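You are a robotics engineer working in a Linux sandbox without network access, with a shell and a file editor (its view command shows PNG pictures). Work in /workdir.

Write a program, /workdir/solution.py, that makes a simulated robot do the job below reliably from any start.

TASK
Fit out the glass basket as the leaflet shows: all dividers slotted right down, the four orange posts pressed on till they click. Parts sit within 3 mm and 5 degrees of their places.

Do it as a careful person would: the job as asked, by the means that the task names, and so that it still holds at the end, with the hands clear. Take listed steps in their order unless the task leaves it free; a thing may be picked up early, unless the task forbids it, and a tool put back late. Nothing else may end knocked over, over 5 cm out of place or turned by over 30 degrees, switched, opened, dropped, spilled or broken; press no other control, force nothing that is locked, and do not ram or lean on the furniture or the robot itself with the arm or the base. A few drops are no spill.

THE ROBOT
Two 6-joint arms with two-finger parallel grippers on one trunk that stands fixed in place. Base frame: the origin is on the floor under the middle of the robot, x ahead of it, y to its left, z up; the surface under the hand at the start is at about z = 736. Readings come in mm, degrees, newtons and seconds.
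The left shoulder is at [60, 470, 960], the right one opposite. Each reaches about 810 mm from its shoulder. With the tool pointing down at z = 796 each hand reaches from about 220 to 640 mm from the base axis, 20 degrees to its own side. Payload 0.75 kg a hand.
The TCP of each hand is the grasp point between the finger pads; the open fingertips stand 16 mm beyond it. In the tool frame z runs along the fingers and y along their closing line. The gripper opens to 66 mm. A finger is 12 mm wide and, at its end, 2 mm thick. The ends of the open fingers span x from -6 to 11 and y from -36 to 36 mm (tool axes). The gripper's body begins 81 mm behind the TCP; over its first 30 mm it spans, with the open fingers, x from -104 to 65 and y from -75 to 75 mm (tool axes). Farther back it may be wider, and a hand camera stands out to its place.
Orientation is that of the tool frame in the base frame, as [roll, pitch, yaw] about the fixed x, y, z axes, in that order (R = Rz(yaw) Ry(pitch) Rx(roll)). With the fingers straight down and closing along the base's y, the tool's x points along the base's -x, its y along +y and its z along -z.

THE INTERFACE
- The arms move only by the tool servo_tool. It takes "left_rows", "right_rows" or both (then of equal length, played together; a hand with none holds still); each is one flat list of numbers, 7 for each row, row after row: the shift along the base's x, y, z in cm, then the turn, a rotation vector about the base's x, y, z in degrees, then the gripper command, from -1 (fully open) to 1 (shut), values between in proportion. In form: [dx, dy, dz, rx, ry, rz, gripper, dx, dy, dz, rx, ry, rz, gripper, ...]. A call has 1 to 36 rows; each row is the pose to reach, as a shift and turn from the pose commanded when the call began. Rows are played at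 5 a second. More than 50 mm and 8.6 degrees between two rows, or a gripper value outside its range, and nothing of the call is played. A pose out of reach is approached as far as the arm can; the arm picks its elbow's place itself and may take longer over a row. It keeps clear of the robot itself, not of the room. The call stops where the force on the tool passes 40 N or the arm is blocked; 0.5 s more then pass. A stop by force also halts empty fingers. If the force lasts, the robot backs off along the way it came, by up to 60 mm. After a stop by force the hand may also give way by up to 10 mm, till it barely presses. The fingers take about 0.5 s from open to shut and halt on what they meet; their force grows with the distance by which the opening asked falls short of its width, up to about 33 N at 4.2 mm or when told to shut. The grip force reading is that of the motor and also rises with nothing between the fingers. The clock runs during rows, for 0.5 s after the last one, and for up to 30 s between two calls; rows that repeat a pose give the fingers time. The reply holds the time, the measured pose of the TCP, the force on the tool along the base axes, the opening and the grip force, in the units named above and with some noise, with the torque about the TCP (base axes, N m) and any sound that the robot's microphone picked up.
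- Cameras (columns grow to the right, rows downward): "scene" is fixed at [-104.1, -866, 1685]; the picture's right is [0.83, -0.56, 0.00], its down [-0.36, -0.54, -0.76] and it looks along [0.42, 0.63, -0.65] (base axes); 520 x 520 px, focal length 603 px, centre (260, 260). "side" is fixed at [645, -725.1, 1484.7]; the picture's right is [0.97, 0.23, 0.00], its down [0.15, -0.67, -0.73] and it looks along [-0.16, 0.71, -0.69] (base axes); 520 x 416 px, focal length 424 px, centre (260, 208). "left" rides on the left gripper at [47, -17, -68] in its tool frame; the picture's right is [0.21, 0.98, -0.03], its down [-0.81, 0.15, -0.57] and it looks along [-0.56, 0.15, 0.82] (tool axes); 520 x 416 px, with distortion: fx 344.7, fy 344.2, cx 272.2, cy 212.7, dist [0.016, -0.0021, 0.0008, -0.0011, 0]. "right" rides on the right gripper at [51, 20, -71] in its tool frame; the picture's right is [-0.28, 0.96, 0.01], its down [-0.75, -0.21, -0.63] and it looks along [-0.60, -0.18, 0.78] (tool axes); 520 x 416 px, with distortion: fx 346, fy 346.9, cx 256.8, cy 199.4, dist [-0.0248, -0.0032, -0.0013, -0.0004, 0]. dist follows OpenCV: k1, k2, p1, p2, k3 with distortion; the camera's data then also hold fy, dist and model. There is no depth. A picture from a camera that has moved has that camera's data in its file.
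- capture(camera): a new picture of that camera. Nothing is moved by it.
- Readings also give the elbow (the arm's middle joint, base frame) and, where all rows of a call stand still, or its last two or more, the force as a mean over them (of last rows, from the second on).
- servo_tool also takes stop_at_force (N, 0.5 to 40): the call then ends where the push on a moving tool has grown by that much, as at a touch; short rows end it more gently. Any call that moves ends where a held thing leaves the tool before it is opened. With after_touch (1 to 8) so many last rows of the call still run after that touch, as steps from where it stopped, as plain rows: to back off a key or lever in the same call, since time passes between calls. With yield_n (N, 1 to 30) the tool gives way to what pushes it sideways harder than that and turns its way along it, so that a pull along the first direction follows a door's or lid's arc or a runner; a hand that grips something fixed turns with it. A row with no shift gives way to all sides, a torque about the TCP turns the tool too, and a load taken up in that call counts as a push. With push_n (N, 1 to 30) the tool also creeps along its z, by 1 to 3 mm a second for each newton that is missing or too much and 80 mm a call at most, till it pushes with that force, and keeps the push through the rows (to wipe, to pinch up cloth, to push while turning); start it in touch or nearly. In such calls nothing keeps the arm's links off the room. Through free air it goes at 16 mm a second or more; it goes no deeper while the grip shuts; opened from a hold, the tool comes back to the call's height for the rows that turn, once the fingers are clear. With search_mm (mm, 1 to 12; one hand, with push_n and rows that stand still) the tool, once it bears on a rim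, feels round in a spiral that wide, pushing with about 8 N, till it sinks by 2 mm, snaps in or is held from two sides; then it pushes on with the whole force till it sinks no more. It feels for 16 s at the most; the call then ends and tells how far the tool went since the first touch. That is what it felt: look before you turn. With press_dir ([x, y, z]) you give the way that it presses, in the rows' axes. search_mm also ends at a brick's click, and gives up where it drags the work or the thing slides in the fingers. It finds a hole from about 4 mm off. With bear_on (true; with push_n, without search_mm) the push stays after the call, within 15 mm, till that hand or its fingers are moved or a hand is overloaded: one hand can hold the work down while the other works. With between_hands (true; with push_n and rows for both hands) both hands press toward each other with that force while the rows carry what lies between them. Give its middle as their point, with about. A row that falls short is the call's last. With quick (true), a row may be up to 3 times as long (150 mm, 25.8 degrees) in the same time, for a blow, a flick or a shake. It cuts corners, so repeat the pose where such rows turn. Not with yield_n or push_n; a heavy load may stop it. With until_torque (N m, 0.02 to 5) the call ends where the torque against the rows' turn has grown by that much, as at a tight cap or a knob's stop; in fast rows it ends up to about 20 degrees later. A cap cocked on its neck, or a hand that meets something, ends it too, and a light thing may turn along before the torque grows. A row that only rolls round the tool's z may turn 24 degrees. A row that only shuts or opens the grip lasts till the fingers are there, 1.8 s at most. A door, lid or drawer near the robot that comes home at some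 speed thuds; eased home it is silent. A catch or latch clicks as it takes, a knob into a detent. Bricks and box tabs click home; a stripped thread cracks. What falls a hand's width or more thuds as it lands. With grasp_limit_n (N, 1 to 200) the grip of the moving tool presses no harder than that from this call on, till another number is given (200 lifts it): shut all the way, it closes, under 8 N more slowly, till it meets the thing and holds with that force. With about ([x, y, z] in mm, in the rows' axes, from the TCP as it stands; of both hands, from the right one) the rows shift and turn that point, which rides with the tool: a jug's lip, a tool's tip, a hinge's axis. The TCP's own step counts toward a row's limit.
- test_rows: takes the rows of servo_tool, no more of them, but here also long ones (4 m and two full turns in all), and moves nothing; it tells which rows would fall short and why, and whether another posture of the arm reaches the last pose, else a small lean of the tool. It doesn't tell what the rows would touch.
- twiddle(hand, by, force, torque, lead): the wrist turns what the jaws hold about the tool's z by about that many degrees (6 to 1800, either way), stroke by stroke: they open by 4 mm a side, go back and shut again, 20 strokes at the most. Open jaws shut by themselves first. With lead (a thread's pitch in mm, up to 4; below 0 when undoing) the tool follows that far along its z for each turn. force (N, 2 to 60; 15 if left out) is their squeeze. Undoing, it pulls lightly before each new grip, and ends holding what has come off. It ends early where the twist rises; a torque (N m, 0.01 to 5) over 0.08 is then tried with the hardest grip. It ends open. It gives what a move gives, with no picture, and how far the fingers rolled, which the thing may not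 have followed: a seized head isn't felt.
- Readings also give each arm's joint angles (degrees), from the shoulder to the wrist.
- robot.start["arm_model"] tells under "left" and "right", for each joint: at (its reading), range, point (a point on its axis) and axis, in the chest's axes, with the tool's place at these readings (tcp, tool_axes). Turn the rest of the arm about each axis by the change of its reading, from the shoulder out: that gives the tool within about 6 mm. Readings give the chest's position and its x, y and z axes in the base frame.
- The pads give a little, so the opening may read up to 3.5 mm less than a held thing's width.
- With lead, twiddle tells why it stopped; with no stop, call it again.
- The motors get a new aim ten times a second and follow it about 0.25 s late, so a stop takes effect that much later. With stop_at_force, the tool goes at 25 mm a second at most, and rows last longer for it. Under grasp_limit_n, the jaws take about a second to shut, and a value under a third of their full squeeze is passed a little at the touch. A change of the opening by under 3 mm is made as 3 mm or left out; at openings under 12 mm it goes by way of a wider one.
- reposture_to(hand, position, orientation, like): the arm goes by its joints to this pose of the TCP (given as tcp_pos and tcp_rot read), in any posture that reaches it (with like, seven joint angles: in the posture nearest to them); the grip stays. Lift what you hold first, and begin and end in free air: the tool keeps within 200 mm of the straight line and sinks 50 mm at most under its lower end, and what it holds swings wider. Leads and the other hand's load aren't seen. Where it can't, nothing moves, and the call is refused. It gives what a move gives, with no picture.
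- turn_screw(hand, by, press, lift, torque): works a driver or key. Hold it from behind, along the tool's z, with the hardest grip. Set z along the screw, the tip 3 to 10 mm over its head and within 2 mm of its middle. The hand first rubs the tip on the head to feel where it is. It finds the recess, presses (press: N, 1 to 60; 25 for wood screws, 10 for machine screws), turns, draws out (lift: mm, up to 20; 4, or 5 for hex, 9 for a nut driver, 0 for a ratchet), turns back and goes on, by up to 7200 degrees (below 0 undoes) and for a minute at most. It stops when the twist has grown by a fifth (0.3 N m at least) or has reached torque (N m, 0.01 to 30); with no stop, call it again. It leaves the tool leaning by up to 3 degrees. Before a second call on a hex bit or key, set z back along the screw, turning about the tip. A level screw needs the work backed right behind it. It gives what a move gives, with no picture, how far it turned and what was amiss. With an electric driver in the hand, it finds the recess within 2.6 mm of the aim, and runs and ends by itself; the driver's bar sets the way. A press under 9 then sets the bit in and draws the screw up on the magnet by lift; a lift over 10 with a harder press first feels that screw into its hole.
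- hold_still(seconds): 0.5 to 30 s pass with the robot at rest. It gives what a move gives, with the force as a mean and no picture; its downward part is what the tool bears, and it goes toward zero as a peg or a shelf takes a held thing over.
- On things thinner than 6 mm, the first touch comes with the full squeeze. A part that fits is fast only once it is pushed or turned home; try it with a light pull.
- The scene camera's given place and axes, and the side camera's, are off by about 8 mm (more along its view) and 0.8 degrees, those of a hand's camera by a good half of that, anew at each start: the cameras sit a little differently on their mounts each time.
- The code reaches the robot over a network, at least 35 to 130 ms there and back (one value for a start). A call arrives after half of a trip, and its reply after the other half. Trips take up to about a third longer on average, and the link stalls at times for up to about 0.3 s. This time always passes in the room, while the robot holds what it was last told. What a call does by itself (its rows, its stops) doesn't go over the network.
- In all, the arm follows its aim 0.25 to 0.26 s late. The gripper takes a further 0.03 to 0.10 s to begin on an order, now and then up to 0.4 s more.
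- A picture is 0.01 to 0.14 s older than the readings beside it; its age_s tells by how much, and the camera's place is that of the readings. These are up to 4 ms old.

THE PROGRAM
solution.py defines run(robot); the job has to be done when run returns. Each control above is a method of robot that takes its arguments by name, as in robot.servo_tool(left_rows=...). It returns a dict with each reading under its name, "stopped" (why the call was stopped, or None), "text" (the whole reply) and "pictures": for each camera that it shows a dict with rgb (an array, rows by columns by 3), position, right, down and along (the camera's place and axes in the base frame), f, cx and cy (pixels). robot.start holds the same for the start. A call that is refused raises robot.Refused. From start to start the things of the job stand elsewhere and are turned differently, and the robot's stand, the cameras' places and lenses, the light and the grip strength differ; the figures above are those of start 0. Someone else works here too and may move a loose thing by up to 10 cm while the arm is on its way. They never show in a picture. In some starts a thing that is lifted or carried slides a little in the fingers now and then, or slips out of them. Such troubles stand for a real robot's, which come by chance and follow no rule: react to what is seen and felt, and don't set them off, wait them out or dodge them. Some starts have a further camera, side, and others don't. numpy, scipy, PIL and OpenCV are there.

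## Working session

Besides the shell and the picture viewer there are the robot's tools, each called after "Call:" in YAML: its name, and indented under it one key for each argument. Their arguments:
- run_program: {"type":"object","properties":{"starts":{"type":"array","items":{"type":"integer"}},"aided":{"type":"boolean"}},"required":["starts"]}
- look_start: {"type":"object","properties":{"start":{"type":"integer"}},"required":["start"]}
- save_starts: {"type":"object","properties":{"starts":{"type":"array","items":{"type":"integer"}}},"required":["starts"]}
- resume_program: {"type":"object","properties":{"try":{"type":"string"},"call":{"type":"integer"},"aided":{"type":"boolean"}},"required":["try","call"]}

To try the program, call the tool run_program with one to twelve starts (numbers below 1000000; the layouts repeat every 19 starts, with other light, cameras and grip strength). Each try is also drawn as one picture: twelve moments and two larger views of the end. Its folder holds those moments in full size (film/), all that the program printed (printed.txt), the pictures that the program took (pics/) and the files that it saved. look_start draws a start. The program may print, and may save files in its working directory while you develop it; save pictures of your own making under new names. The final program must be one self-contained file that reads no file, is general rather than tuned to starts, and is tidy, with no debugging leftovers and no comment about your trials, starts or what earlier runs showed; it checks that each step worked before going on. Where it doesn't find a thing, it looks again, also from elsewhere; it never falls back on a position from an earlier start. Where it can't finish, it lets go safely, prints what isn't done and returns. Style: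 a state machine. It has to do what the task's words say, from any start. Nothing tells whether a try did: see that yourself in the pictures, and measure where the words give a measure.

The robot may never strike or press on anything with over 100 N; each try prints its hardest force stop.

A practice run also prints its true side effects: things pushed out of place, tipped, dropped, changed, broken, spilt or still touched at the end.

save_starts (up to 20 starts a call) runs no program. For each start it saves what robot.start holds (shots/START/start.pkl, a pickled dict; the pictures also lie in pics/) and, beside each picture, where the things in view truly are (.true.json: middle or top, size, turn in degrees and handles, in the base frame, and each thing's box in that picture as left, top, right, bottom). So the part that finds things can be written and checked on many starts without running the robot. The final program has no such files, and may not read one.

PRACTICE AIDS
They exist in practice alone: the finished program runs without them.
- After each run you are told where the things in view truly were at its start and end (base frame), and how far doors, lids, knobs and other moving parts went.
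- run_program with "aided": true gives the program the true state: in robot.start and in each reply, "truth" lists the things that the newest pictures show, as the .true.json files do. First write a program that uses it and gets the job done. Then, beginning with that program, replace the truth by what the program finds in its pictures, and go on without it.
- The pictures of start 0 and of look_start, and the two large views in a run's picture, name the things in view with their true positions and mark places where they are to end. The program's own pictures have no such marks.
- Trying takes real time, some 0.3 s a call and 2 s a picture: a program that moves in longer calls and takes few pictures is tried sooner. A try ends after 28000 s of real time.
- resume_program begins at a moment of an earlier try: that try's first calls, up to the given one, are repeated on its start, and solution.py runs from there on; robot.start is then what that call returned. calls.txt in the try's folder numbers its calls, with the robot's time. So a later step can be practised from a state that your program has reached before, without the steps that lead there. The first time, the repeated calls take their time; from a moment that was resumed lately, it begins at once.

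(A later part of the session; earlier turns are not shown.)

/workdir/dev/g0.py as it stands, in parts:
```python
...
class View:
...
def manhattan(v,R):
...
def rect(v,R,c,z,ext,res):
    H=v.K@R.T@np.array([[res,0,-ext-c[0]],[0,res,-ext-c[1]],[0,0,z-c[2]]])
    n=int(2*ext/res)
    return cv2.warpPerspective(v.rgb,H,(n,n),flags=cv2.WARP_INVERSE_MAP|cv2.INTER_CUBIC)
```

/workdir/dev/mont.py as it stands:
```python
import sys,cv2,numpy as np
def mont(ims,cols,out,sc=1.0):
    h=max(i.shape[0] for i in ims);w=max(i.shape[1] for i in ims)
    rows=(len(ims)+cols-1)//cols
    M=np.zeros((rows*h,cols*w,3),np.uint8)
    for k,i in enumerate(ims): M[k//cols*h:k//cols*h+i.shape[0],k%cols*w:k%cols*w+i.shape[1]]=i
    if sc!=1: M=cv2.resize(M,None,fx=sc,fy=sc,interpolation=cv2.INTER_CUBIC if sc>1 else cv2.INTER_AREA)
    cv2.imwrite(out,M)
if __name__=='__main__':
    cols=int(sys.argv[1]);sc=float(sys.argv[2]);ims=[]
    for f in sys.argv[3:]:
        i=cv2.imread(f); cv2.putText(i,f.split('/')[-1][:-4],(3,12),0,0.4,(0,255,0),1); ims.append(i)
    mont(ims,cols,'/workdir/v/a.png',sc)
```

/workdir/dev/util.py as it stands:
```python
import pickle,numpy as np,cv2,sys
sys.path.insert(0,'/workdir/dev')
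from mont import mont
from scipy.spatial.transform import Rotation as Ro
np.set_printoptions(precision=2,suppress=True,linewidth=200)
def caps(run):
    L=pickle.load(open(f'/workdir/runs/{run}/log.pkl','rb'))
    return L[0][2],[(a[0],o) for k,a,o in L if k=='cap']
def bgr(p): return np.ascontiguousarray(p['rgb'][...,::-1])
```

View /workdir/v/a.png

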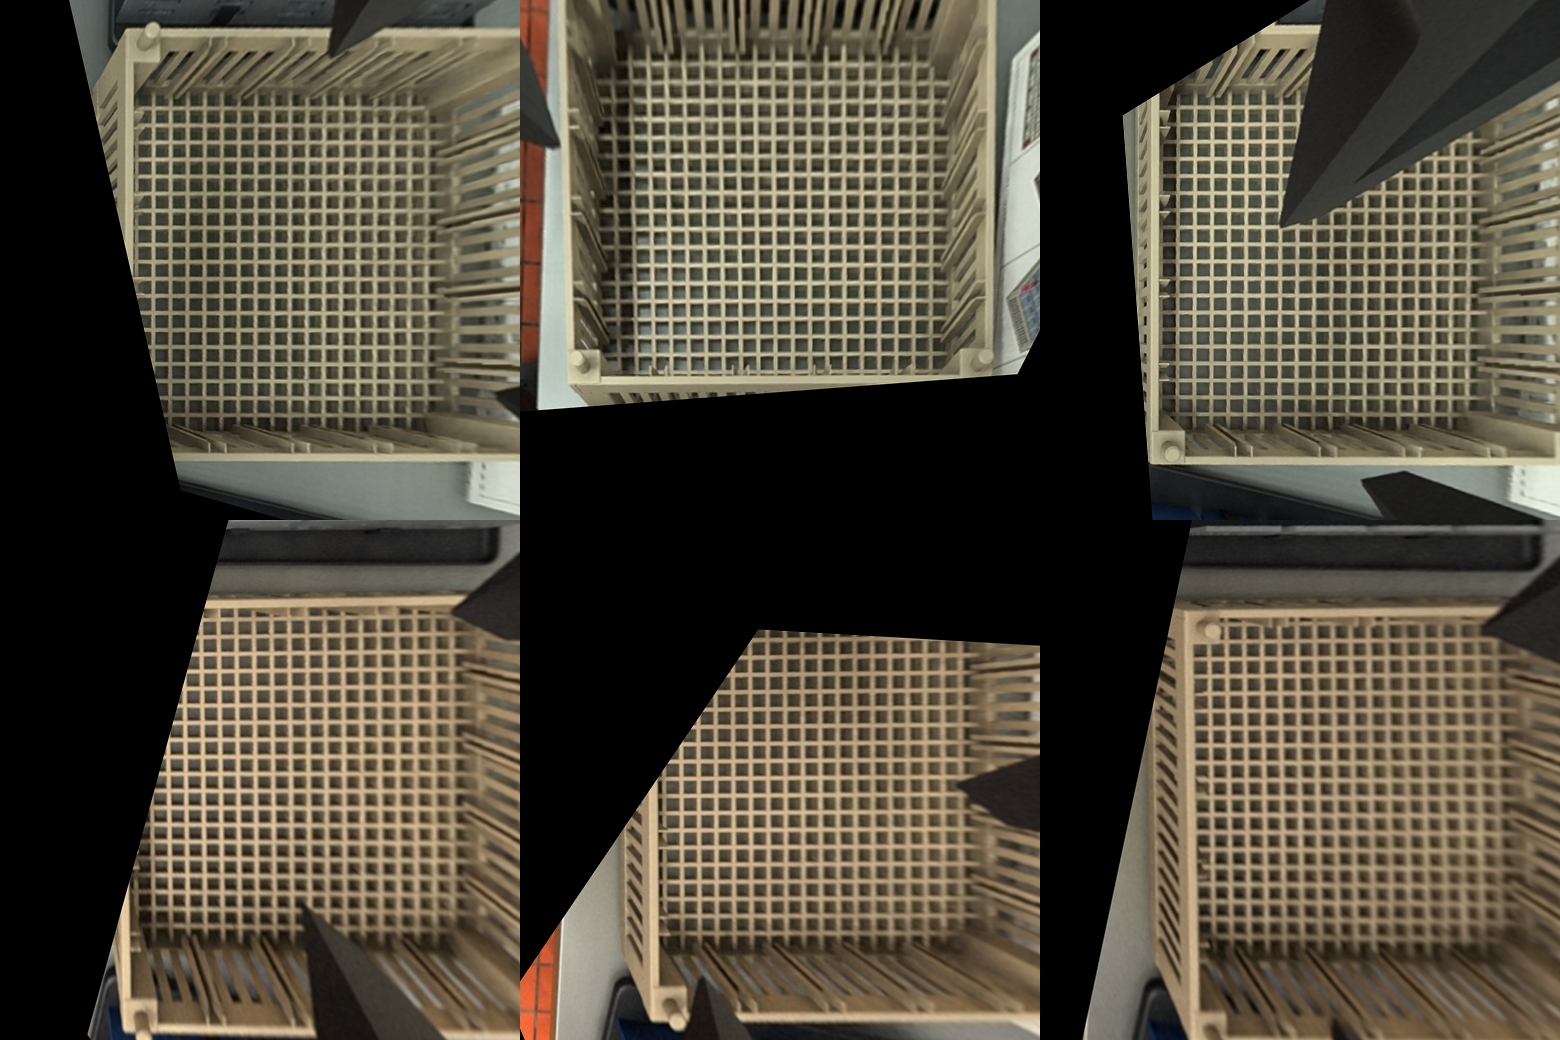

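```bash
cd /workdir; cat >> dev/g0.py <<'E'
def lattice(v,R,c,pitch=17.2,z=6):
    im=rect(v,R,c,z,150,1).astype(np.float32);g=im.mean(2)
    m=(cv2.blur(im[...,0]-1.1*im[...,2],(17,17))>3)&(cv2.erode(g,np.ones((3,3)))>0)&(cv2.dilate(g,np.ones((17,17)))>70)
    xx=np.arange(300)-150.
    m&=(xx[None]-c[0])**2+(xx[:,None]-c[1])**2<(1.3*c[2])**2
    g=(g-cv2.blur(g,(17,17)))*cv2.erode(m.astype(np.uint8),np.ones((9,9)))
    ps=np.linspace(14.5,20,300);E=np.exp(-2j*np.pi*xx[None]/ps[:,None])
    a=E@g.sum(0);b=E@g.sum(1);k=(abs(a)**2+abs(b)**2).argmax();p=ps[k]
    o=np.array([-np.angle(a[k]),-np.angle(b[k])])/2/np.pi*p
    return np.r_[(c[:2]-o)*pitch/p,z+(c[2]-z)*pitch/p],p
def ortho(v,R,c,O,U,V,nu,nv):
    H=v.K@R.T@np.array([U,V,np.array(O)-c],float).T
    im=cv2.warpPerspective(v.rgb,H,(nu,nv),flags=cv2.WARP_INVERSE_MAP|cv2.INTER_CUBIC)
    yy,xx=np.mgrid[:nv,:nu];im[H[2,0]*xx+H[2,1]*yy+H[2,2]<1]=0
    return im
E
cat > t1.py <<'E'
from dev.g0 import *
st,C=caps('004_start0')
b=st['truth'][0];c=np.array(b['centre']);c[2]=736;Rb=Ro.from_euler('z',1,degrees=True).as_matrix()
out=[]
for i,(h,o) in enumerate(C[:30]):
    v=View(o['pictures'][h]);R0=Rb.T@v.R;R=manhattan(v,R0);c0=Rb.T@(v.c-c);c1,p=lattice(v,R,c0)
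    if i%2==0:print(i,c0.round(),(c1-c0).round(1),round(p,2),Ro.from_matrix(R@R0.T).as_rotvec(degrees=True))
    out.append((R,c1))
pickle.dump(out,open('v/p0.pkl','wb'))
mont([bgr(o['pictures'][h]) for h,o in C[12:30]],6,'v/a.png',0.5)
E
python3 t1.py
```

```text
0 [-307.   80.  358.] [ 1.7 -0.8  4.9] 16.96 [ 1.05 -3.11 -1.32]
2 [-161.  330.  339.] [-2.2  0.4  3.5] 17.02 [ 2.47 -0.46 -2.5 ]
4 [-172.  131.  387.] [ 0.8 -4.5  6.1] 16.93 [ 2.45 -2.67 -0.33]
6 [-59. 280. 333.] [-5.1  9.9  6.7] 16.85 [ 3.41 -1.01 -1.55]
8 [-270.   28.  392.] [ 2.1 -5.   8.3] 16.84 [ 1.12 -2.85 -0.34]
10 [-103.  375.  326.] [  5.4 -10.9  -7.1] 17.59 [ 2.04 -0.06 -3.27]
12 [-142.  241.  214.] [-9.1  7.1  4.5] 16.84 [ 2.43 -1.18 -3.24]
14 [-71. 270. 234.] [-7.5  6.1  6. ] 16.76 [ 3.27 -0.92 -2.79]
16 [-137.  124.  270.] [-6.2  6.1  7.5] 16.73 [ 2.05 -2.1  -1.7 ]
18 [-132.  183.  210.] [3.4 0.9 4.6] 16.82 [ 2.68 -1.89 -2.36]
20 [-255.  355.  249.] [ 30.  -41.7 -34. ] 20.0 [ 2.11 -0.38 -4.39]
22 [-173.   96.  252.] [-7.1  3.9  8.4] 16.63 [ 1.86 -2.28 -1.65]
24 [-287.   52.  232.] [ 4.2 -0.3 -0.1] 17.2 [ 1.26 -2.64 -2.28]
26 [-260.  199.  223.] [-4.8  5.1  7.6] 16.62 [ 3.69 -2.68 -2.6 ]
28 [-252.  139.  272.] [ 0.9 -0.   6.6] 16.78 [ 1.76 -2.46 -2.21]
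```

View /workdir/v/a.png

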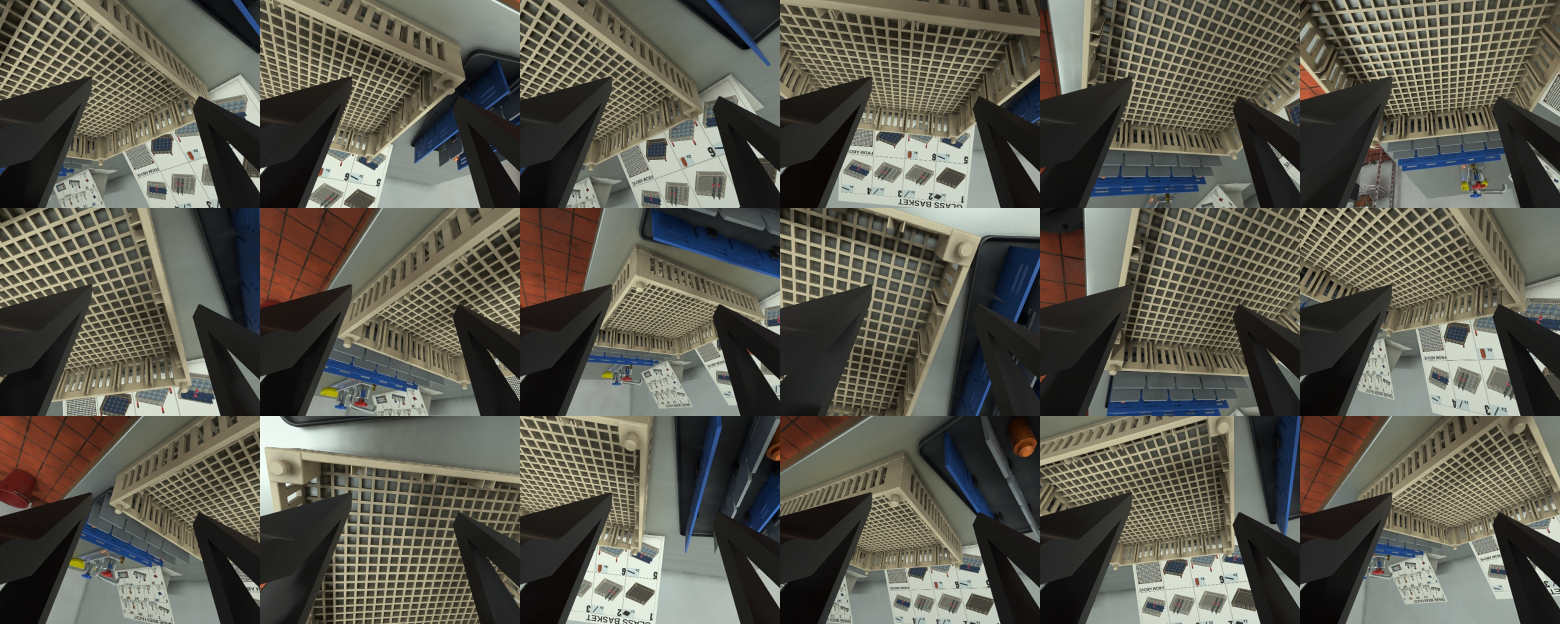

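```bash
cd /workdir; cat > t1.py <<'E'
from dev.g0 import *
st,C=caps('004_start0');P=pickle.load(open('v/p0.pkl','rb'))
def ticks(im,u0,v0,du,dv):
    im=np.ascontiguousarray(im[...,::-1])
    for t in range(-200,201,10):
        x=int(round((t-u0)/du));y=int(round((t-v0)/dv))
        cv2.line(im,(x,0),(x,8),(0,255,0));cv2.line(im,(0,y),(8,y),(0,255,0))
        if t%20==0: cv2.putText(im,str(t),(x-10,20),0,.35,(0,255,0));cv2.putText(im,str(t),(10,y+4),0,.35,(0,255,0))
    return im
ims=[]
v=View(C[25][1]['pictures']['left']);ims.append(ticks(ortho(v,*P[25],[-195,195,74],[.26,0,0],[0,-.26,0],1500,260),-195,195,.26,-.26))
v=View(C[21][1]['pictures']['left']);ims.append(ticks(ortho(v,*P[21],[-195,195,74],[.26,0,0],[0,-.26,0],1500,260),-195,195,.26,-.26))
v=View(C[16][1]['pictures']['left']);ims.append(ticks(ortho(v,*P[16],[-195,-171,95],[.26,0,0],[0,0,-.26],1500,400),-195,95,.26,-.26))
a=cv2.imread('runs/003_start0/pics/020_left.png')[:160,20:520];ims.append(cv2.resize(a,None,fx=3,fy=3,interpolation=cv2.INTER_CUBIC))
print(P[25][1],P[21][1],P[16][1])
mont(ims,1,'v/a.png',1)
E
python3 t1.py
```

```text
[-93.88 202.34 245.72] [-150.38  129.73  237.16] [-142.92  130.03  277.18]
```

View /workdir/v/a.png

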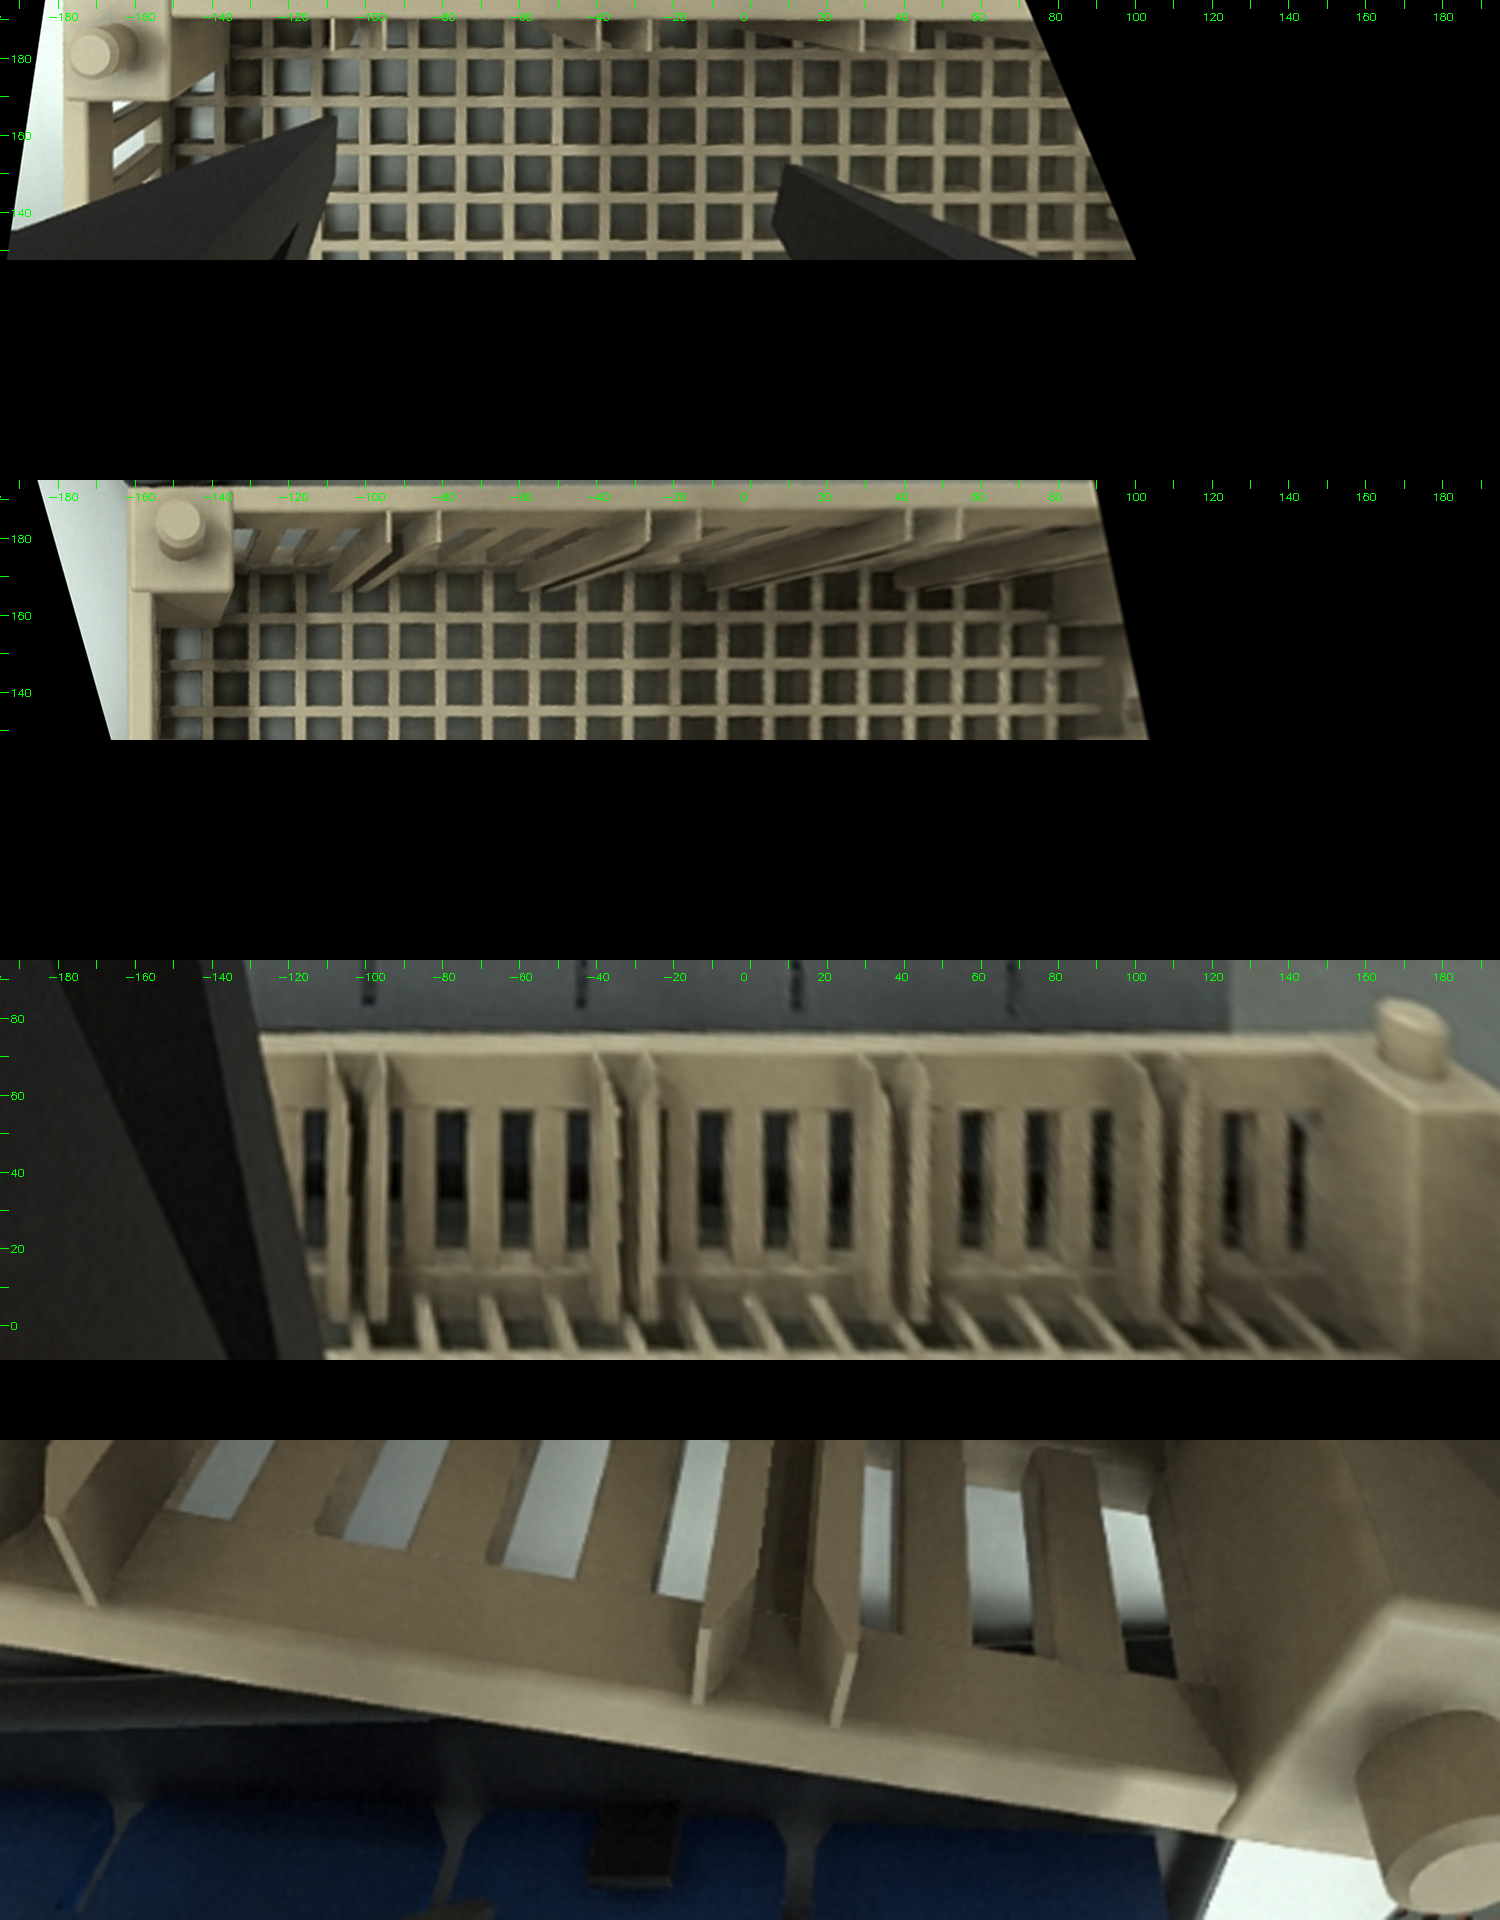

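```bash
cd /workdir; cat > dev/g1.py <<'E'
from dev.g0 import *
G=dict(zf=6.,wb=2.,zr=71.,wi=170.,wo=176.,cb=149.5,zw=56.,ws=4.,xs0=171.,xs1=175.,zt=71.)
def quarter(a):
    a=np.array(a,float);out=[a]
    for k in range(3):
        a=a.copy();a[...,0],a[...,1]=-a[...,1].copy(),a[...,0].copy();out.append(a)
    return np.concatenate(out)
def model(g):
    # point, tangent, bright side (0 if none), needed facing (0 if none), class
    E=[];X,Y,Z=np.eye(3);O=np.zeros(3);cl=[]
    def add(c,*a): E.append(a);cl.append(c)
    for i in range(-9,10):
        for j in np.arange(-9.5,10): add(0,[17*i+g['wb'],17*j,g['zf']],Y,-X,O)
    for y in np.arange(-144,145,4.):
        if np.abs(np.abs(y)-np.array([34,102])).min()>9: add(1,[g['wi'],y,g['zr']],Y,X,-X)
        add(2,[g['wi'],y,g['zr']],Y,X,X)
        add(3,[g['wo'],y,g['zr']],Y,O,-X); add(4,[g['wo'],y,g['zr']],Y,-X,X)
    for y in np.arange(153,170,4.):
        for s in(1,-1): add(5,[g['cb'],y*s,g['zt']],Y,X,O)
    for j in np.arange(-7.5,8):
        add(6,[g['wi'],17*j,g['zw']],Y,O,-X)
    for j in (-8,-7,-5,-4,-3,-1,0,1,3,4,5,7,8):
        for z in(32,40,48):
            for s in(1,-1):
                add(7,[g['xs0'],17*j+s*g['ws'],z],Z,O,-s*Y); add(8,[g['xs1'],17*j+s*g['ws'],z],Z,O,s*Y)
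    return quarter(E),np.tile(cl,4)
B=quarter([[[170.5,-176,0],[175.5,176,70]],[[150,150,0],[175.5,175.5,70]],[[156,156,0],[170,170,86]]]+[[[162,y-7,0],[171,y+7,70]] for y in(-102,-34,34,102)])
LO,HI=B.min(1),B.max(1)
def hidden(P,c,lo,hi,back=0):
    d=c-P;d[np.abs(d)<1e-6]=1e-6
    a=(lo[None]-P[:,None])/d[:,None];b=(hi[None]-P[:,None])/d[:,None]
    t0=np.minimum(a,b).max(2);t1=np.maximum(a,b).min(2)
    return ((t0<t1)&(t0>0)).any(1)
def proj(v,R,c,P):
    q=(P-c)@R;z=np.maximum(q[:,2:],1e-3);return q[:,:2]/z*v.K.diagonal()[:2]+v.K[:2,2]
def visible(v,R,c,E,cl):
    P=E[:,0];uv=proj(v,R,c,P)
    ok=(uv>5).all(1)&(uv<np.array(v.gray.shape[::-1])-6).all(1)&(((c-P)*E[:,3]).sum(1)>=0)
    ok&=(cl!=0)|(np.linalg.norm((P-c)[:,:2],axis=1)<1.5*c[2])
    k=np.abs(P[:,:2]).argmax(1);i=np.arange(len(P));inw=(P[i,k]-c[k])*np.sign(P[i,k])
    ok&=(cl<6)|(inw>1.2*np.abs(P[i,1-k]-c[1-k]))&(inw>.4*(c[2]-40))
    ok[ok]=~hidden(P[ok],c,LO,HI);return ok
def samp(im,uv): return cv2.remap(im,uv.astype(np.float32),None,cv2.INTER_LINEAR,borderMode=cv2.BORDER_REPLICATE)
def match(v,R,c,E,rng):
    P=E[:,0];uv=proj(v,R,c,P);t=proj(v,R,c,P+E[:,1])-uv;t/=np.linalg.norm(t,axis=1)[:,None];n=t[:,::-1]*[1,-1]
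    pol=np.sign(((proj(v,R,c,P+E[:,2])-uv)*n).sum(1))
    s=np.arange(-rng-1,rng+1.01,.5)
    if not hasattr(v,'f'): v.f=cv2.GaussianBlur(v.rgb.astype(np.float32),(0,0),.6)
    pr=sum(samp(v.f,(uv+k*t)[:,None]+s[None,:,None]*n[:,None]) for k in(-1,0,1))/3
    d=pr[:,2:]-pr[:,:-2];g=np.where(pol[:,None]==0,np.sqrt((d**2).mean(2)),d.mean(2)*pol[:,None]);s=s[2:-2]
    a,b,e=g[:,:-2],g[:,1:-1],g[:,2:]
    sc=np.where((b>=a)&(b>e),b,0)*np.exp(-.5*(s/rng)**2);k=sc.argmax(1);i=np.arange(len(k));a,b,e=a[i,k],b[i,k],e[i,k]
    off=s[k]+.25*(a-e)/np.minimum(a-2*b+e,-1e-6);w=np.clip((np.where(sc[i,k]>0,b,0)-2)/6,0,1)
    return n,(uv*n).sum(1)+np.where(w>0,off,0),w
def jac(v,R,c,P,n):
    q=(P-c)@R;f=v.K.diagonal()[:2];a=np.c_[n*f/q[:,2:],-(n*f*q[:,:2]).sum(1)/q[:,2]**2]@R.T
    return np.c_[np.cross(a,P-c),-a]
def fit(v,R,c,E,rs=(3,2,1.5,1.5)):
    P=E[:,0]
    for rng in rs:
        n,d,w=match(v,R,c,E,rng)
        for it in range(3):
            r=d-(proj(v,R,c,P)*n).sum(1);J=jac(v,R,c,P,n);W=w/(1+(r/(rng/3))**2)
            H=J.T@(J*W[:,None])+np.diag([100]*3+[1e-2]*3)
            x=np.linalg.solve(H,J.T@(W*r));R=Ro.from_rotvec(x[:3]).as_matrix()@R;c=c+x[3:]
    return R,c,(n,d,w,r)
def score(v,R,c,E,cl):
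    ok=visible(v,R,c,E,cl)
    if ok.sum()<10: return -1e3
    n,d,w=match(v,R,c,E[ok],2);r=d-(proj(v,R,c,E[ok,0])*n).sum(1)
    return (w*np.exp(-.5*(r/.8)**2)-.3*(samp(v.gray,proj(v,R,c,E[ok,0])[None])[0]>60)).sum()
def locate(v,R,c,E,cl):
    R=manhattan(v,R);c,p=lattice(v,R,c,17)
    ok=visible(v,R,c,E,cl)&(cl==0)&(np.abs(E[:,0,:2]).max(1)<145);R,c,_=fit(v,R,c,E[ok])
    S=sorted([(score(v,R,c+[17*i,17*j,0],E,cl),i,j) for i in range(-2,3) for j in range(-2,3)])[::-1]
    c=c+[17*S[0][1],17*S[0][2],0];ok=visible(v,R,c,E,cl);R,c,m=fit(v,R,c,E[ok])
    return R,c,S,ok,m
E
cat > t1.py <<'E'
from dev.g1 import *
import time
E,cl=model(G);D=[]
for s in(0,5,6,9):
    st,C=caps(f'004_start{s}')
    b=st['truth'][0];c=np.array(b['centre']);c[2]=b['foot_top_z'][0];Rb=Ro.from_euler('z',(b['yaw']+45)%90-45,degrees=True).as_matrix();k=b['size'][0]/352.4
    t=time.time();o_=[]
    for i,(h,o) in enumerate(C[:60]):
        v=View(o['pictures'][h]);R0=Rb.T@v.R;c0=Rb.T@(v.c-c)/k
        try:R,c1,S,ok,m=locate(v,R0,c0,E,cl)
        except Exception as e: o_.append('X');continue
        o_.append(f'{S[0][0]:.0f}/{S[0][0]-S[1][0]:.0f}')
        D.append(dict(s=s,i=i,h=h,R=R,c=c1,S=S[:2]))
    print(s,' '.join(o_),time.time()-t)
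pickle.dump(D,open('v/p1.pkl','wb'))
E
python3 t1.py
```

```text
0 1077/95 1145/132 731/30 875/96 784/82 965/121 875/55 649/12 1055/86 990/93 735/74 920/57 369/3 391/19 303/12 361/8 848/30 787/70 426/21 179/7 -5/5 461/29 753/34 372/17 244/9 653/26 252/25 -12/0 759/89 281/52 902/124 750/114 392/44 803/66 790/90 798/112 946/95 639/83 15/3 836/85 635/68 442/43 488/50 305/5 152/1 X 229/2 545/37 137/25 221/9 626/45 X X 100/5 309/11 X X 318/12 767/84 280/1 13.936471939086914
5 904/44 974/117 1101/170 986/23 680/39 825/96 919/128 53/10 791/93 397/55 906/124 845/69 478/25 -45/1 904/105 419/31 281/11 470/46 372/60 98/16 768/78 366/65 790/48 842/37 784/49 618/72 644/55 711/70 938/87 343/42 533/29 877/130 944/92 923/82 844/81 540/24 X 895/110 392/54 904/44 799/78 625/29 -10/0 714/26 461/52 320/19 303/2 419/27 425/56 484/29 785/77 777/41 211/31 176/24 288/15 -1/5 62/18 379/31 327/7 X 14.7071053981781
6 897/88 1049/70 1060/106 840/8 838/80 177/9 800/92 1015/109 945/74 814/110 771/33 871/106 573/37 961/101 672/37 314/17 518/3 380/42 525/46 706/36 230/15 590/48 366/11 586/60 445/10 508/38 653/103 729/34 444/36 458/14 1005/109 781/70 647/26 866/123 972/96 900/143 479/17 896/73 855/86 825/99 977/90 751/76 225/16 422/56 19/4 36/7 -26/2 347/49 690/22 395/28 279/7 861/32 317/0 578/34 355/11 473/79 694/42 87/10 738/65 861/28 14.435344696044922
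9 834/78 1007/93 1057/143 964/98 822/73 1067/125 781/91 16/1 385/7 703/58 791/59 976/95 666/41 X 572/65 297/17 X 367/16 205/17 921/108 412/15 329/8 407/35 262/31 66/14 536/48 359/22 703/58 X 675/33 683/12 1037/137 1029/121 1073/166 943/103 1017/123 1057/165 545/64 870/100 948/114 738/52 649/49 X -15/6 175/6 147/3 715/72 X 201/2 687/42 500/26 345/15 576/57 431/24 563/45 639/43 11/5 709/38 X X 13.272876024246216/workdir/dev/g0.py:19: RuntimeWarning: invalid value encountered in divide
  y,x=np.nonzero(e&m);n=np.c_[gx[y,x],gy[y,x]];w=np.linalg.norm(n,axis=1);n/=w[:,None]
```

```bash
cd /workdir; cat > t2.py <<'E'
from dev.g1 import *
D=[d for d in pickle.load(open('v/p1.pkl','rb')) if d['S'][0][0]>240 and d['S'][0][0]-d['S'][1][0]>15]
CC={s:caps(f'004_start{s}') for s in(0,5,6,9)}
for d in D: d['v']=View(CC[d['s']][1][d['i']][1]['pictures'][d['h']])
# per class offsets: (radial, lateral, z) in quarter frame
E,cl=model(G);n4=len(E)//4
lat=np.where(np.isin(cl[:n4],(7,8)),E[:n4,3,1]*np.where(cl[:n4]==7,-1,1),0)
basis=quarter(np.stack([np.tile([1.,0,0],(n4,1)),np.c_[0*lat,lat,0*lat],np.tile([0,0,1.],(n4,1))],1))
names=[(0,0),(1,0),(1,2),(2,0),(2,2),(3,0),(3,2),(4,0),(4,2),(5,0),(5,2),(6,0),(6,2),(7,0),(7,1),(8,0),(8,1)]
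dirs=np.stack([basis[:,a]*(cl==c)[:,None] for c,a in names],-1)
x=np.zeros(len(names))
for it in range(4):
    E2=E.copy();E2[:,0]+=dirs@x;H=np.eye(len(x))*1e-1;b=np.zeros(len(x));RS=[]
    for d in D:
        v=d['v'];ok=visible(v,d['R'],d['c'],E,cl);d['R'],d['c'],(n,dd,w,r)=fit(v,d['R'],d['c'],E2[ok],(2.5,) if it<2 else(1.5,))
        r=dd-(proj(v,d['R'],d['c'],E2[ok,0])*n).sum(1)
        J=jac(v,d['R'],d['c'],E2[ok,0],n);A=-np.einsum('ni,nik->nk',J[:,3:],dirs[ok]);W=w/(1+(r/.6)**2)
        A=A-J@np.linalg.solve(J.T@(J*W[:,None]),J.T@(A*W[:,None]));H+=A.T@(A*W[:,None]);b+=A.T@(W*r)
        g=samp(v.gray,proj(v,d['R'],d['c'],E2[ok,0])[None])[0]>60
        RS.append(np.c_[cl[ok],r,w][g])
    x+=np.linalg.solve(H,b)*1.2
print(*[f'{n}:{a:.2f}' for n,a in zip(names,x)])
RS=np.concatenate(RS)
for c in range(9):
    a=RS[RS[:,0]==c];print(c,len(a),'w',a[:,2].mean().round(2),'mad',np.median(abs(a[a[:,2]>.5,1])).round(2))
for d in D: del d['v']
pickle.dump(D,open('v/p2.pkl','wb'))
E
python3 t2.py
cat > dev/kin0.py <<'E'
from dev.util import *
IDX=[0,1,3,4,5,6]
def fk(m,q):
    R=np.eye(3);t=np.zeros(3);A=[];P=[]
    for k,i in enumerate(IDX):
        a=np.array(m['axis'][i]);a=a/np.linalg.norm(a);p=np.array(m['point'][i]);A.append(R@a);P.append(R@p+t)
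        r=Ro.from_rotvec(a*np.radians(q[k]-m['at'][i])).as_matrix();t=t+R@(p-r@p);R=R@r
    return R@np.array(m['tool_axes']).T,R@m['tcp']+t+[0,0,960],np.array(A),np.array(P)+[0,0,960]
def rd(o,h): return Ro.from_euler('xyz',o[h+'_tcp_rot'],degrees=True).as_matrix(),np.array(o[h+'_tcp_pos']),np.array(o[h+'_joint angles'])[IDX]
E
cat > t3.py <<'E'
from dev.g1 import *
from dev.kin0 import *
D=pickle.load(open('v/p2.pkl','rb'))
for s,h in((0,'left'),(5,'right')):
    st,C=caps(f'004_start{s}');m=st['arm_model'][h]
    b=st['truth'][0];c=np.array(b['centre']);c[2]=b['foot_top_z'][0];Rb=Ro.from_euler('z',(b['yaw']+45)%90-45,degrees=True).as_matrix();k=b['size'][0]/352.4
    for d in D:
        if d['s']!=s or d['h']!=h: continue
        o=C[d['i']][1];v=View(o['pictures'][h]);Rt,pt,q=rd(o,h);R,p,A,P=fk(m,q)
        Rc=Rb@d['R'];cc=Rb@d['c']*k+c;dR=Rc@v.R.T;w=Ro.from_matrix(dR).as_rotvec();dp=cc+dR@(pt-v.c)-pt
        J=np.r_[A.T,np.cross(A,p-P).T];dq=np.degrees(np.linalg.solve(J,np.r_[w,dp]))
        print(d['i'],q.round(),'fk',np.abs(p-pt).max().round(1),'dp',dp.round(1),'dq',dq.round(1))
E
python3 t3.py
```

```text
(0, 0):0.15 (1, 0):1.02 (1, 2):-2.93 (2, 0):0.68 (2, 2):-2.52 (3, 0):1.25 (3, 2):-1.86 (4, 0):1.39 (4, 2):-2.63 (5, 0):-0.06 (5, 2):-2.02 (6, 0):1.19 (6, 2):-2.56 (7, 0):0.55 (7, 1):0.06 (8, 0):1.26 (8, 1):-0.14
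0 157911 w 0.99 mad 0.13
1 16929 w 0.98 mad 0.14
2 6959 w 0.96 mad 0.13
3 21585 w 0.96 mad 0.11
4 6428 w 0.97 mad 0.11
5 3205 w 0.96 mad 0.17
6 2175 w 0.91 mad 0.19
7 6746 w 0.9 mad 0.14
8 5514 w 0.93 mad 0.35Traceback (most recent call last):
  File "/workdir/t3.py", line 9, in <module>
    o=C[d['i']][1];v=View(o['pictures'][h]);Rt,pt,q=rd(o,h);R,p,A,P=fk(m,q)
                                                    ~~^^^^^
  File "/workdir/dev/kin0.py", line 9, in rd
    def rd(o,h): return Ro.from_euler('xyz',o[h+'_tcp_rot'],degrees=True).as_matrix(),np.array(o[h+'_tcp_pos']),np.array(o[h+'_joint angles'])[IDX]
                                            ~^^^^^^^^^^^^^^
KeyError: 'left_tcp_rot'
```

```bash
cd /workdir; cat >> dev/util.py <<'E'
def caps(run):
    L=pickle.load(open(f'/workdir/runs/{run}/log.pkl','rb'));out=[]
    for k,a,o in L:
        if k=='cap': out.append((a[0],{**last,**o}))
        else: last=o
    return L[0][2],out
E
sed -i 's/^G=dict.*/G=dict(zf=6.,wb=2.15,zr=68.4,wi=170.8,wo=177.3,cb=149.4,zw=53.6,ws=4.05,xs0=171.5,xs1=176.2,zt=69.)/; s/,70\]\]/,67.8]]/g; s/\[170.5,-176/[171.6,-176/' dev/g1.py; sed -i 's/352.4/354.6/' t3.py t1.py; python3 t1.py >/dev/null 2>&1; python3 t2.py | head -1; python3 t3.py; python3 -c "
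import pickle
L=pickle.load(open('runs/004_start0/log.pkl','rb'));print([o.keys() for k,a,o in L if k=='cap'][0])"
```

```text
(0, 0):-0.01 (1, 0):0.23 (1, 2):-0.35 (2, 0):-0.13 (2, 2):0.06 (3, 0):-0.04 (3, 2):0.72 (4, 0):0.07 (4, 2):-0.10 (5, 0):0.03 (5, 2):-0.01 (6, 0):0.42 (6, 2):-0.19 (7, 0):0.07 (7, 1):0.01 (8, 0):0.00 (8, 1):0.00
0 [ 61.   6.  88. -12.  66.  40.] fk 0.2 dp [-8.4 -2.8  3.5] dq [ 2.5 -0.8  0.9 -3.7 -0.2  1.5]
1 [ 12.  30.  40.  26. 106. -85.] fk 0.2 dp [-1.8  7.7 -4. ] dq [ 0.5 -0.9  1.2 -3.9  0.2 -0.9]
2 [ 17.   2.  97.  16.  70. -48.] fk 0.4 dp [-8.7  6.9 -1.1] dq [ 1.  -1.7  1.7 -3.6  0.  -0.2]
3 [42. 12. 79.  4. 65. 12.] fk 0.2 dp [-9.8  0.4  0.3] dq [ 2.1 -1.7  2.2 -3.7 -0.9  0.9]
4 [42. 21. 62. -6. 87. 25.] fk 0.5 dp [-9.3 -2.   3.1] dq [ 2.3 -1.7  2.2 -3.6 -0.8  1.3]
5 [51. 25. 66. -3. 86. 37.] fk 0.5 dp [-7.9 -3.2  4.3] dq [ 2.3 -1.   0.9 -3.3 -0.3  1.2]
6 [ 20.  22.  70.  14.  72. -54.] fk 0.2 dp [-7.7  6.5 -1.5] dq [ 0.9 -1.8  2.5 -3.5 -0.6 -0.5]
7 [ 24.  25.  70.   7.  71. -28.] fk 0.3 dp [-9.4  3.9  0.6] dq [ 1.3 -2.2  3.2 -3.5 -1.1 -0. ]
8 [ 60.  24.  56. -13.  90.  48.] fk 0.3 dp [-8.8 -4.3  4.8] dq [ 2.4 -0.6  0.5 -3.5 -0.1  1.4]
9 [47. 31. 57. -4. 88. -4.] fk 0.4 dp [-6.7  1.6  4.5] dq [ 1.6 -1.7  2.1 -3.2 -0.6  0.6]
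10 [  7.   7.  92.  31.  73. -92.] fk 0.6 dp [-6.6  8.9 -6.3] dq [ 0.3 -0.8  1.  -3.8  0.3 -0.9]
11 [ 13.  13.  65.  14.  90. -41.] fk 0.4 dp [-9.2  6.1 -0.8] dq [ 1.  -2.2  2.7 -3.6 -0.5 -0.3]
12 [ 30.  15. 103.   3.  38. -23.] fk 0.2 dp [-10.5   0.4   0.1] dq [ 1.5 -1.5  2.3 -3.6 -0.8  0.2]
13 [ 58.  19.  98. -19.  57.  85.] fk 0.4 dp [ -8.4 -12.4   4.5] dq [ 3.1  0.2 -0.6 -3.7  0.4  1.9]
14 [ 22.  24.  85.   7.  52. -33.] fk 0.4 dp [-10.7   2.1   0. ] dq [ 1.3 -1.9  2.9 -3.5 -1.1 -0. ]
15 [ 60.  24.  96. -32.  48.  77.] fk 0.3 dp [-11.2 -12.2   3.5] dq [ 2.9 -0.   0.2 -3.9  0.1  2. ]
16 [ 44.  31.  67.  -1.  71. -34.] fk 0.4 dp [-4.6  4.4  3.4] dq [ 1.1 -1.5  2.  -3.2 -0.4 -0.1]
17 [ 29.  43.  48.  18.  78. -77.] fk 0.3 dp [-2.3  7.1 -2.5] dq [ 0.6 -1.1  1.8 -3.5 -0.3 -0.8]
18 [32. 28. 85.  4. 59.  4.] fk 0.1 dp [-10.1  -0.8   2.1] dq [ 1.9 -1.7  2.4 -3.5 -1.   0.6]
19 [54. 25. 93.  8. 42. -8.] fk 0.1 dp [-9.8  1.   0.5] dq [ 1.6 -1.2  1.8 -3.  -0.8  0. ]
21 [35. 34. 74. 11. 79. 39.] fk 0.2 dp [-7.8 -4.6  3.2] dq [ 2.3 -1.1  0.8 -3.3 -0.4  1.1]
22 [ 50.  34.  67.  -3.  73. -30.] fk 0.5 dp [-3.8  3.7  4.5] dq [ 1.2 -1.4  1.7 -3.1 -0.3 -0. ]
23 [ 21.  26.  88.  30.  43. -43.] fk 0.3 dp [-13.7   0.8  -4.7] dq [ 1.2 -1.7  3.1 -2.7 -1.3 -1.3]
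24 [58. 18. 96.  9. 37.  0.] fk 0.4 dp [-10.9   0.3  -0.1] dq [ 1.8 -1.1  1.6 -3.2 -0.9  0.3]
25 [ 39.  39.  64. -10.  81. -50.] fk 0.4 dp [-1.6  2.8  7.9] dq [ 1.1 -1.1  0.9 -3.3  0.5 -0.1]
26 [ 45.   0. 123. -22.  37.  60.] fk 0.4 dp [-10.2  -9.3   2.3] dq [ 3.5 -0.7  1.  -4.9  0.   3.3]
28 [ 49.   9. 100.  -8.  55.  29.] fk 0.2 dp [-9.2 -3.1  3. ] dq [ 2.5 -1.1  1.3 -3.7 -0.3  1.5]
29 [ 56.  -2. 123. -16.  31.  16.] fk 0.2 dp [-10.   -1.9   0.7] dq [ 2.3 -1.   1.5 -4.2 -0.5  1.7]
30 [45. 21. 76.  5. 67. -7.] fk 0.4 dp [-1.5 -1.6 -1.8] dq [ 0.6  0.3 -0.5 -1.8  1.2 -0.4]
31 [ 34.  11.  82.  24.  73. -74.] fk 0.4 dp [-1.4 -4.7 -4.6] dq [ 0.3 -0.2  0.5 -1.9  0.4 -0.8]
32 [71. 19. 57. -5. 96. 51.] fk 0.6 dp [1.8 0.5 0.9] dq [ 0.3  1.3 -2.2 -1.3  2.  -0.8]
33 [ 47.   7.  73.   5.  87. -35.] fk 0.4 dp [ 0.4 -4.2 -2. ] dq [ 0.4  0.   0.1 -1.8  0.8 -0.7]
34 [ 48.   9.  88.  14.  62. -12.] fk 0.7 dp [-2.1 -2.3 -2.6] dq [ 0.6  0.1 -0.1 -1.9  1.  -0.3]
35 [ 80.  40.  50. -28.  86.  79.] fk 0.1 dp [1.2 2.8 1.7] dq [ 0.3  1.5 -2.7 -1.1  1.8 -1.4]
37 [63.  6. 70. -5. 86. -9.] fk 0.7 dp [ 0.4 -3.6 -1.9] dq [ 0.5 -0.1  0.4 -1.8  0.6 -0.5]
38 [ 62. -13. 120.   2.  46.   6.] fk 0.2 dp [-0.5 -2.7 -2.7] dq [ 0.4  0.2  0.  -1.4  0.8 -0.8]
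39 [ 78.  -9. 102.  -8.  63.  43.] fk 0.5 dp [ 1.6 -1.3 -0.1] dq [ 0.2  0.4 -0.5 -1.1  1.1 -1.1]
40 [57. 16. 68.  1. 81. 30.] fk 0.3 dp [ 0.2 -0.1 -0.4] dq [ 0.6  0.9 -1.4 -1.5  1.7 -0.5]
41 [ 79. -12. 109. -14.  65.  42.] fk 0.3 dp [ 1.7 -1.4 -0.7] dq [ 0.4  0.3 -0.2 -1.3  0.8 -0.8]
43 [ 69.  41.  52. -11.  67.  32.] fk 0.3 dp [-1.4  0.3 -0.2] dq [ 0.6  0.8 -1.4 -1.4  1.7 -0.7]
44 [ 78.  45.  52. -10.  62.  49.] fk 0.3 dp [-1.1  0.7  0.7] dq [ 0.4  0.9 -1.9 -1.   1.9 -1.1]
45 [ 56.  29.  90.  27.  31. -28.] fk 0.2 dp [-4.9 -0.9 -3.3] dq [ 0.6  0.1 -0.2 -2.2  1.   0.1]
46 [ 61.  32.  70. -11.  74.  69.] fk 0.4 dp [1.5 2.7 0.7] dq [ 0.5  1.4 -2.4 -1.1  2.1 -1.1]
47 [54. 33. 76. -4. 44. 23.] fk 0.2 dp [-2.7  1.4 -1.1] dq [ 0.7  0.6 -1.1 -1.6  1.7 -0.5]
48 [ 42.  21.  89.  12.  68. -59.] fk 0.3 dp [-1.2 -5.  -2.4] dq [ 0.4 -0.1  0.4 -1.8  0.4 -0.7]
49 [66. 45. 48. -2. 95. 52.] fk 0.7 dp [0.7 1.6 0.7] dq [ 0.5  1.7 -3.2 -1.3  2.5 -0.7]
50 [ 62.  33.  69. -11.  82. -40.] fk 0.6 dp [ 1.4 -4.2  1.3] dq [ 0.3 -0.2  0.3 -1.7  0.6 -0.9]
51 [ 54.  35.  62.  -0.  94. -12.] fk 0.6 dp [ 0.  -2.4  1.3] dq [ 0.5  0.3 -0.7 -1.7  1.4 -0.7]
52 [ 66.  -4. 118.   2.  56.  11.] fk 0.2 dp [ 0.3 -3.2  0.3] dq [ 0.4  0.1 -0.4 -1.4  1.4 -0.9]
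54 [45. 31. 68.  3. 68. 17.] fk 0.7 dp [-1.1  0.6 -0.9] dq [ 0.7  0.9 -1.5 -1.7  1.9 -0.4]
57 [ 33.  48.  44.  21.  86. -57.] fk 0.3 dp [-1.5 -3.4 -2.9] dq [ 0.4  0.   0.  -1.8  0.7 -0.7]
58 [ 84.  32.  73. -28.  74.  79.] fk 0.2 dp [1.1 2.6 1.9] dq [ 0.3  0.9 -1.6 -1.   1.3 -1.3]
dict_keys(['stopped', 'text', 'taken', 'truth', 'pictures'])/workdir/t2.py:25: RuntimeWarning: Mean of empty slice.
  a=RS[RS[:,0]==c];print(c,len(a),'w',a[:,2].mean().round(2),'mad',np.median(abs(a[a[:,2]>.5,1])).round(2))
numpy/_core/_methods.py:144: RuntimeWarning: invalid value encountered in scalar divide
  ret = ret.dtype.type(ret / rcount)
numpy/_core/fromnumeric.py:3860: RuntimeWarning: Mean of empty slice.
  return _methods._mean(a, axis=axis, dtype=dtype,
```

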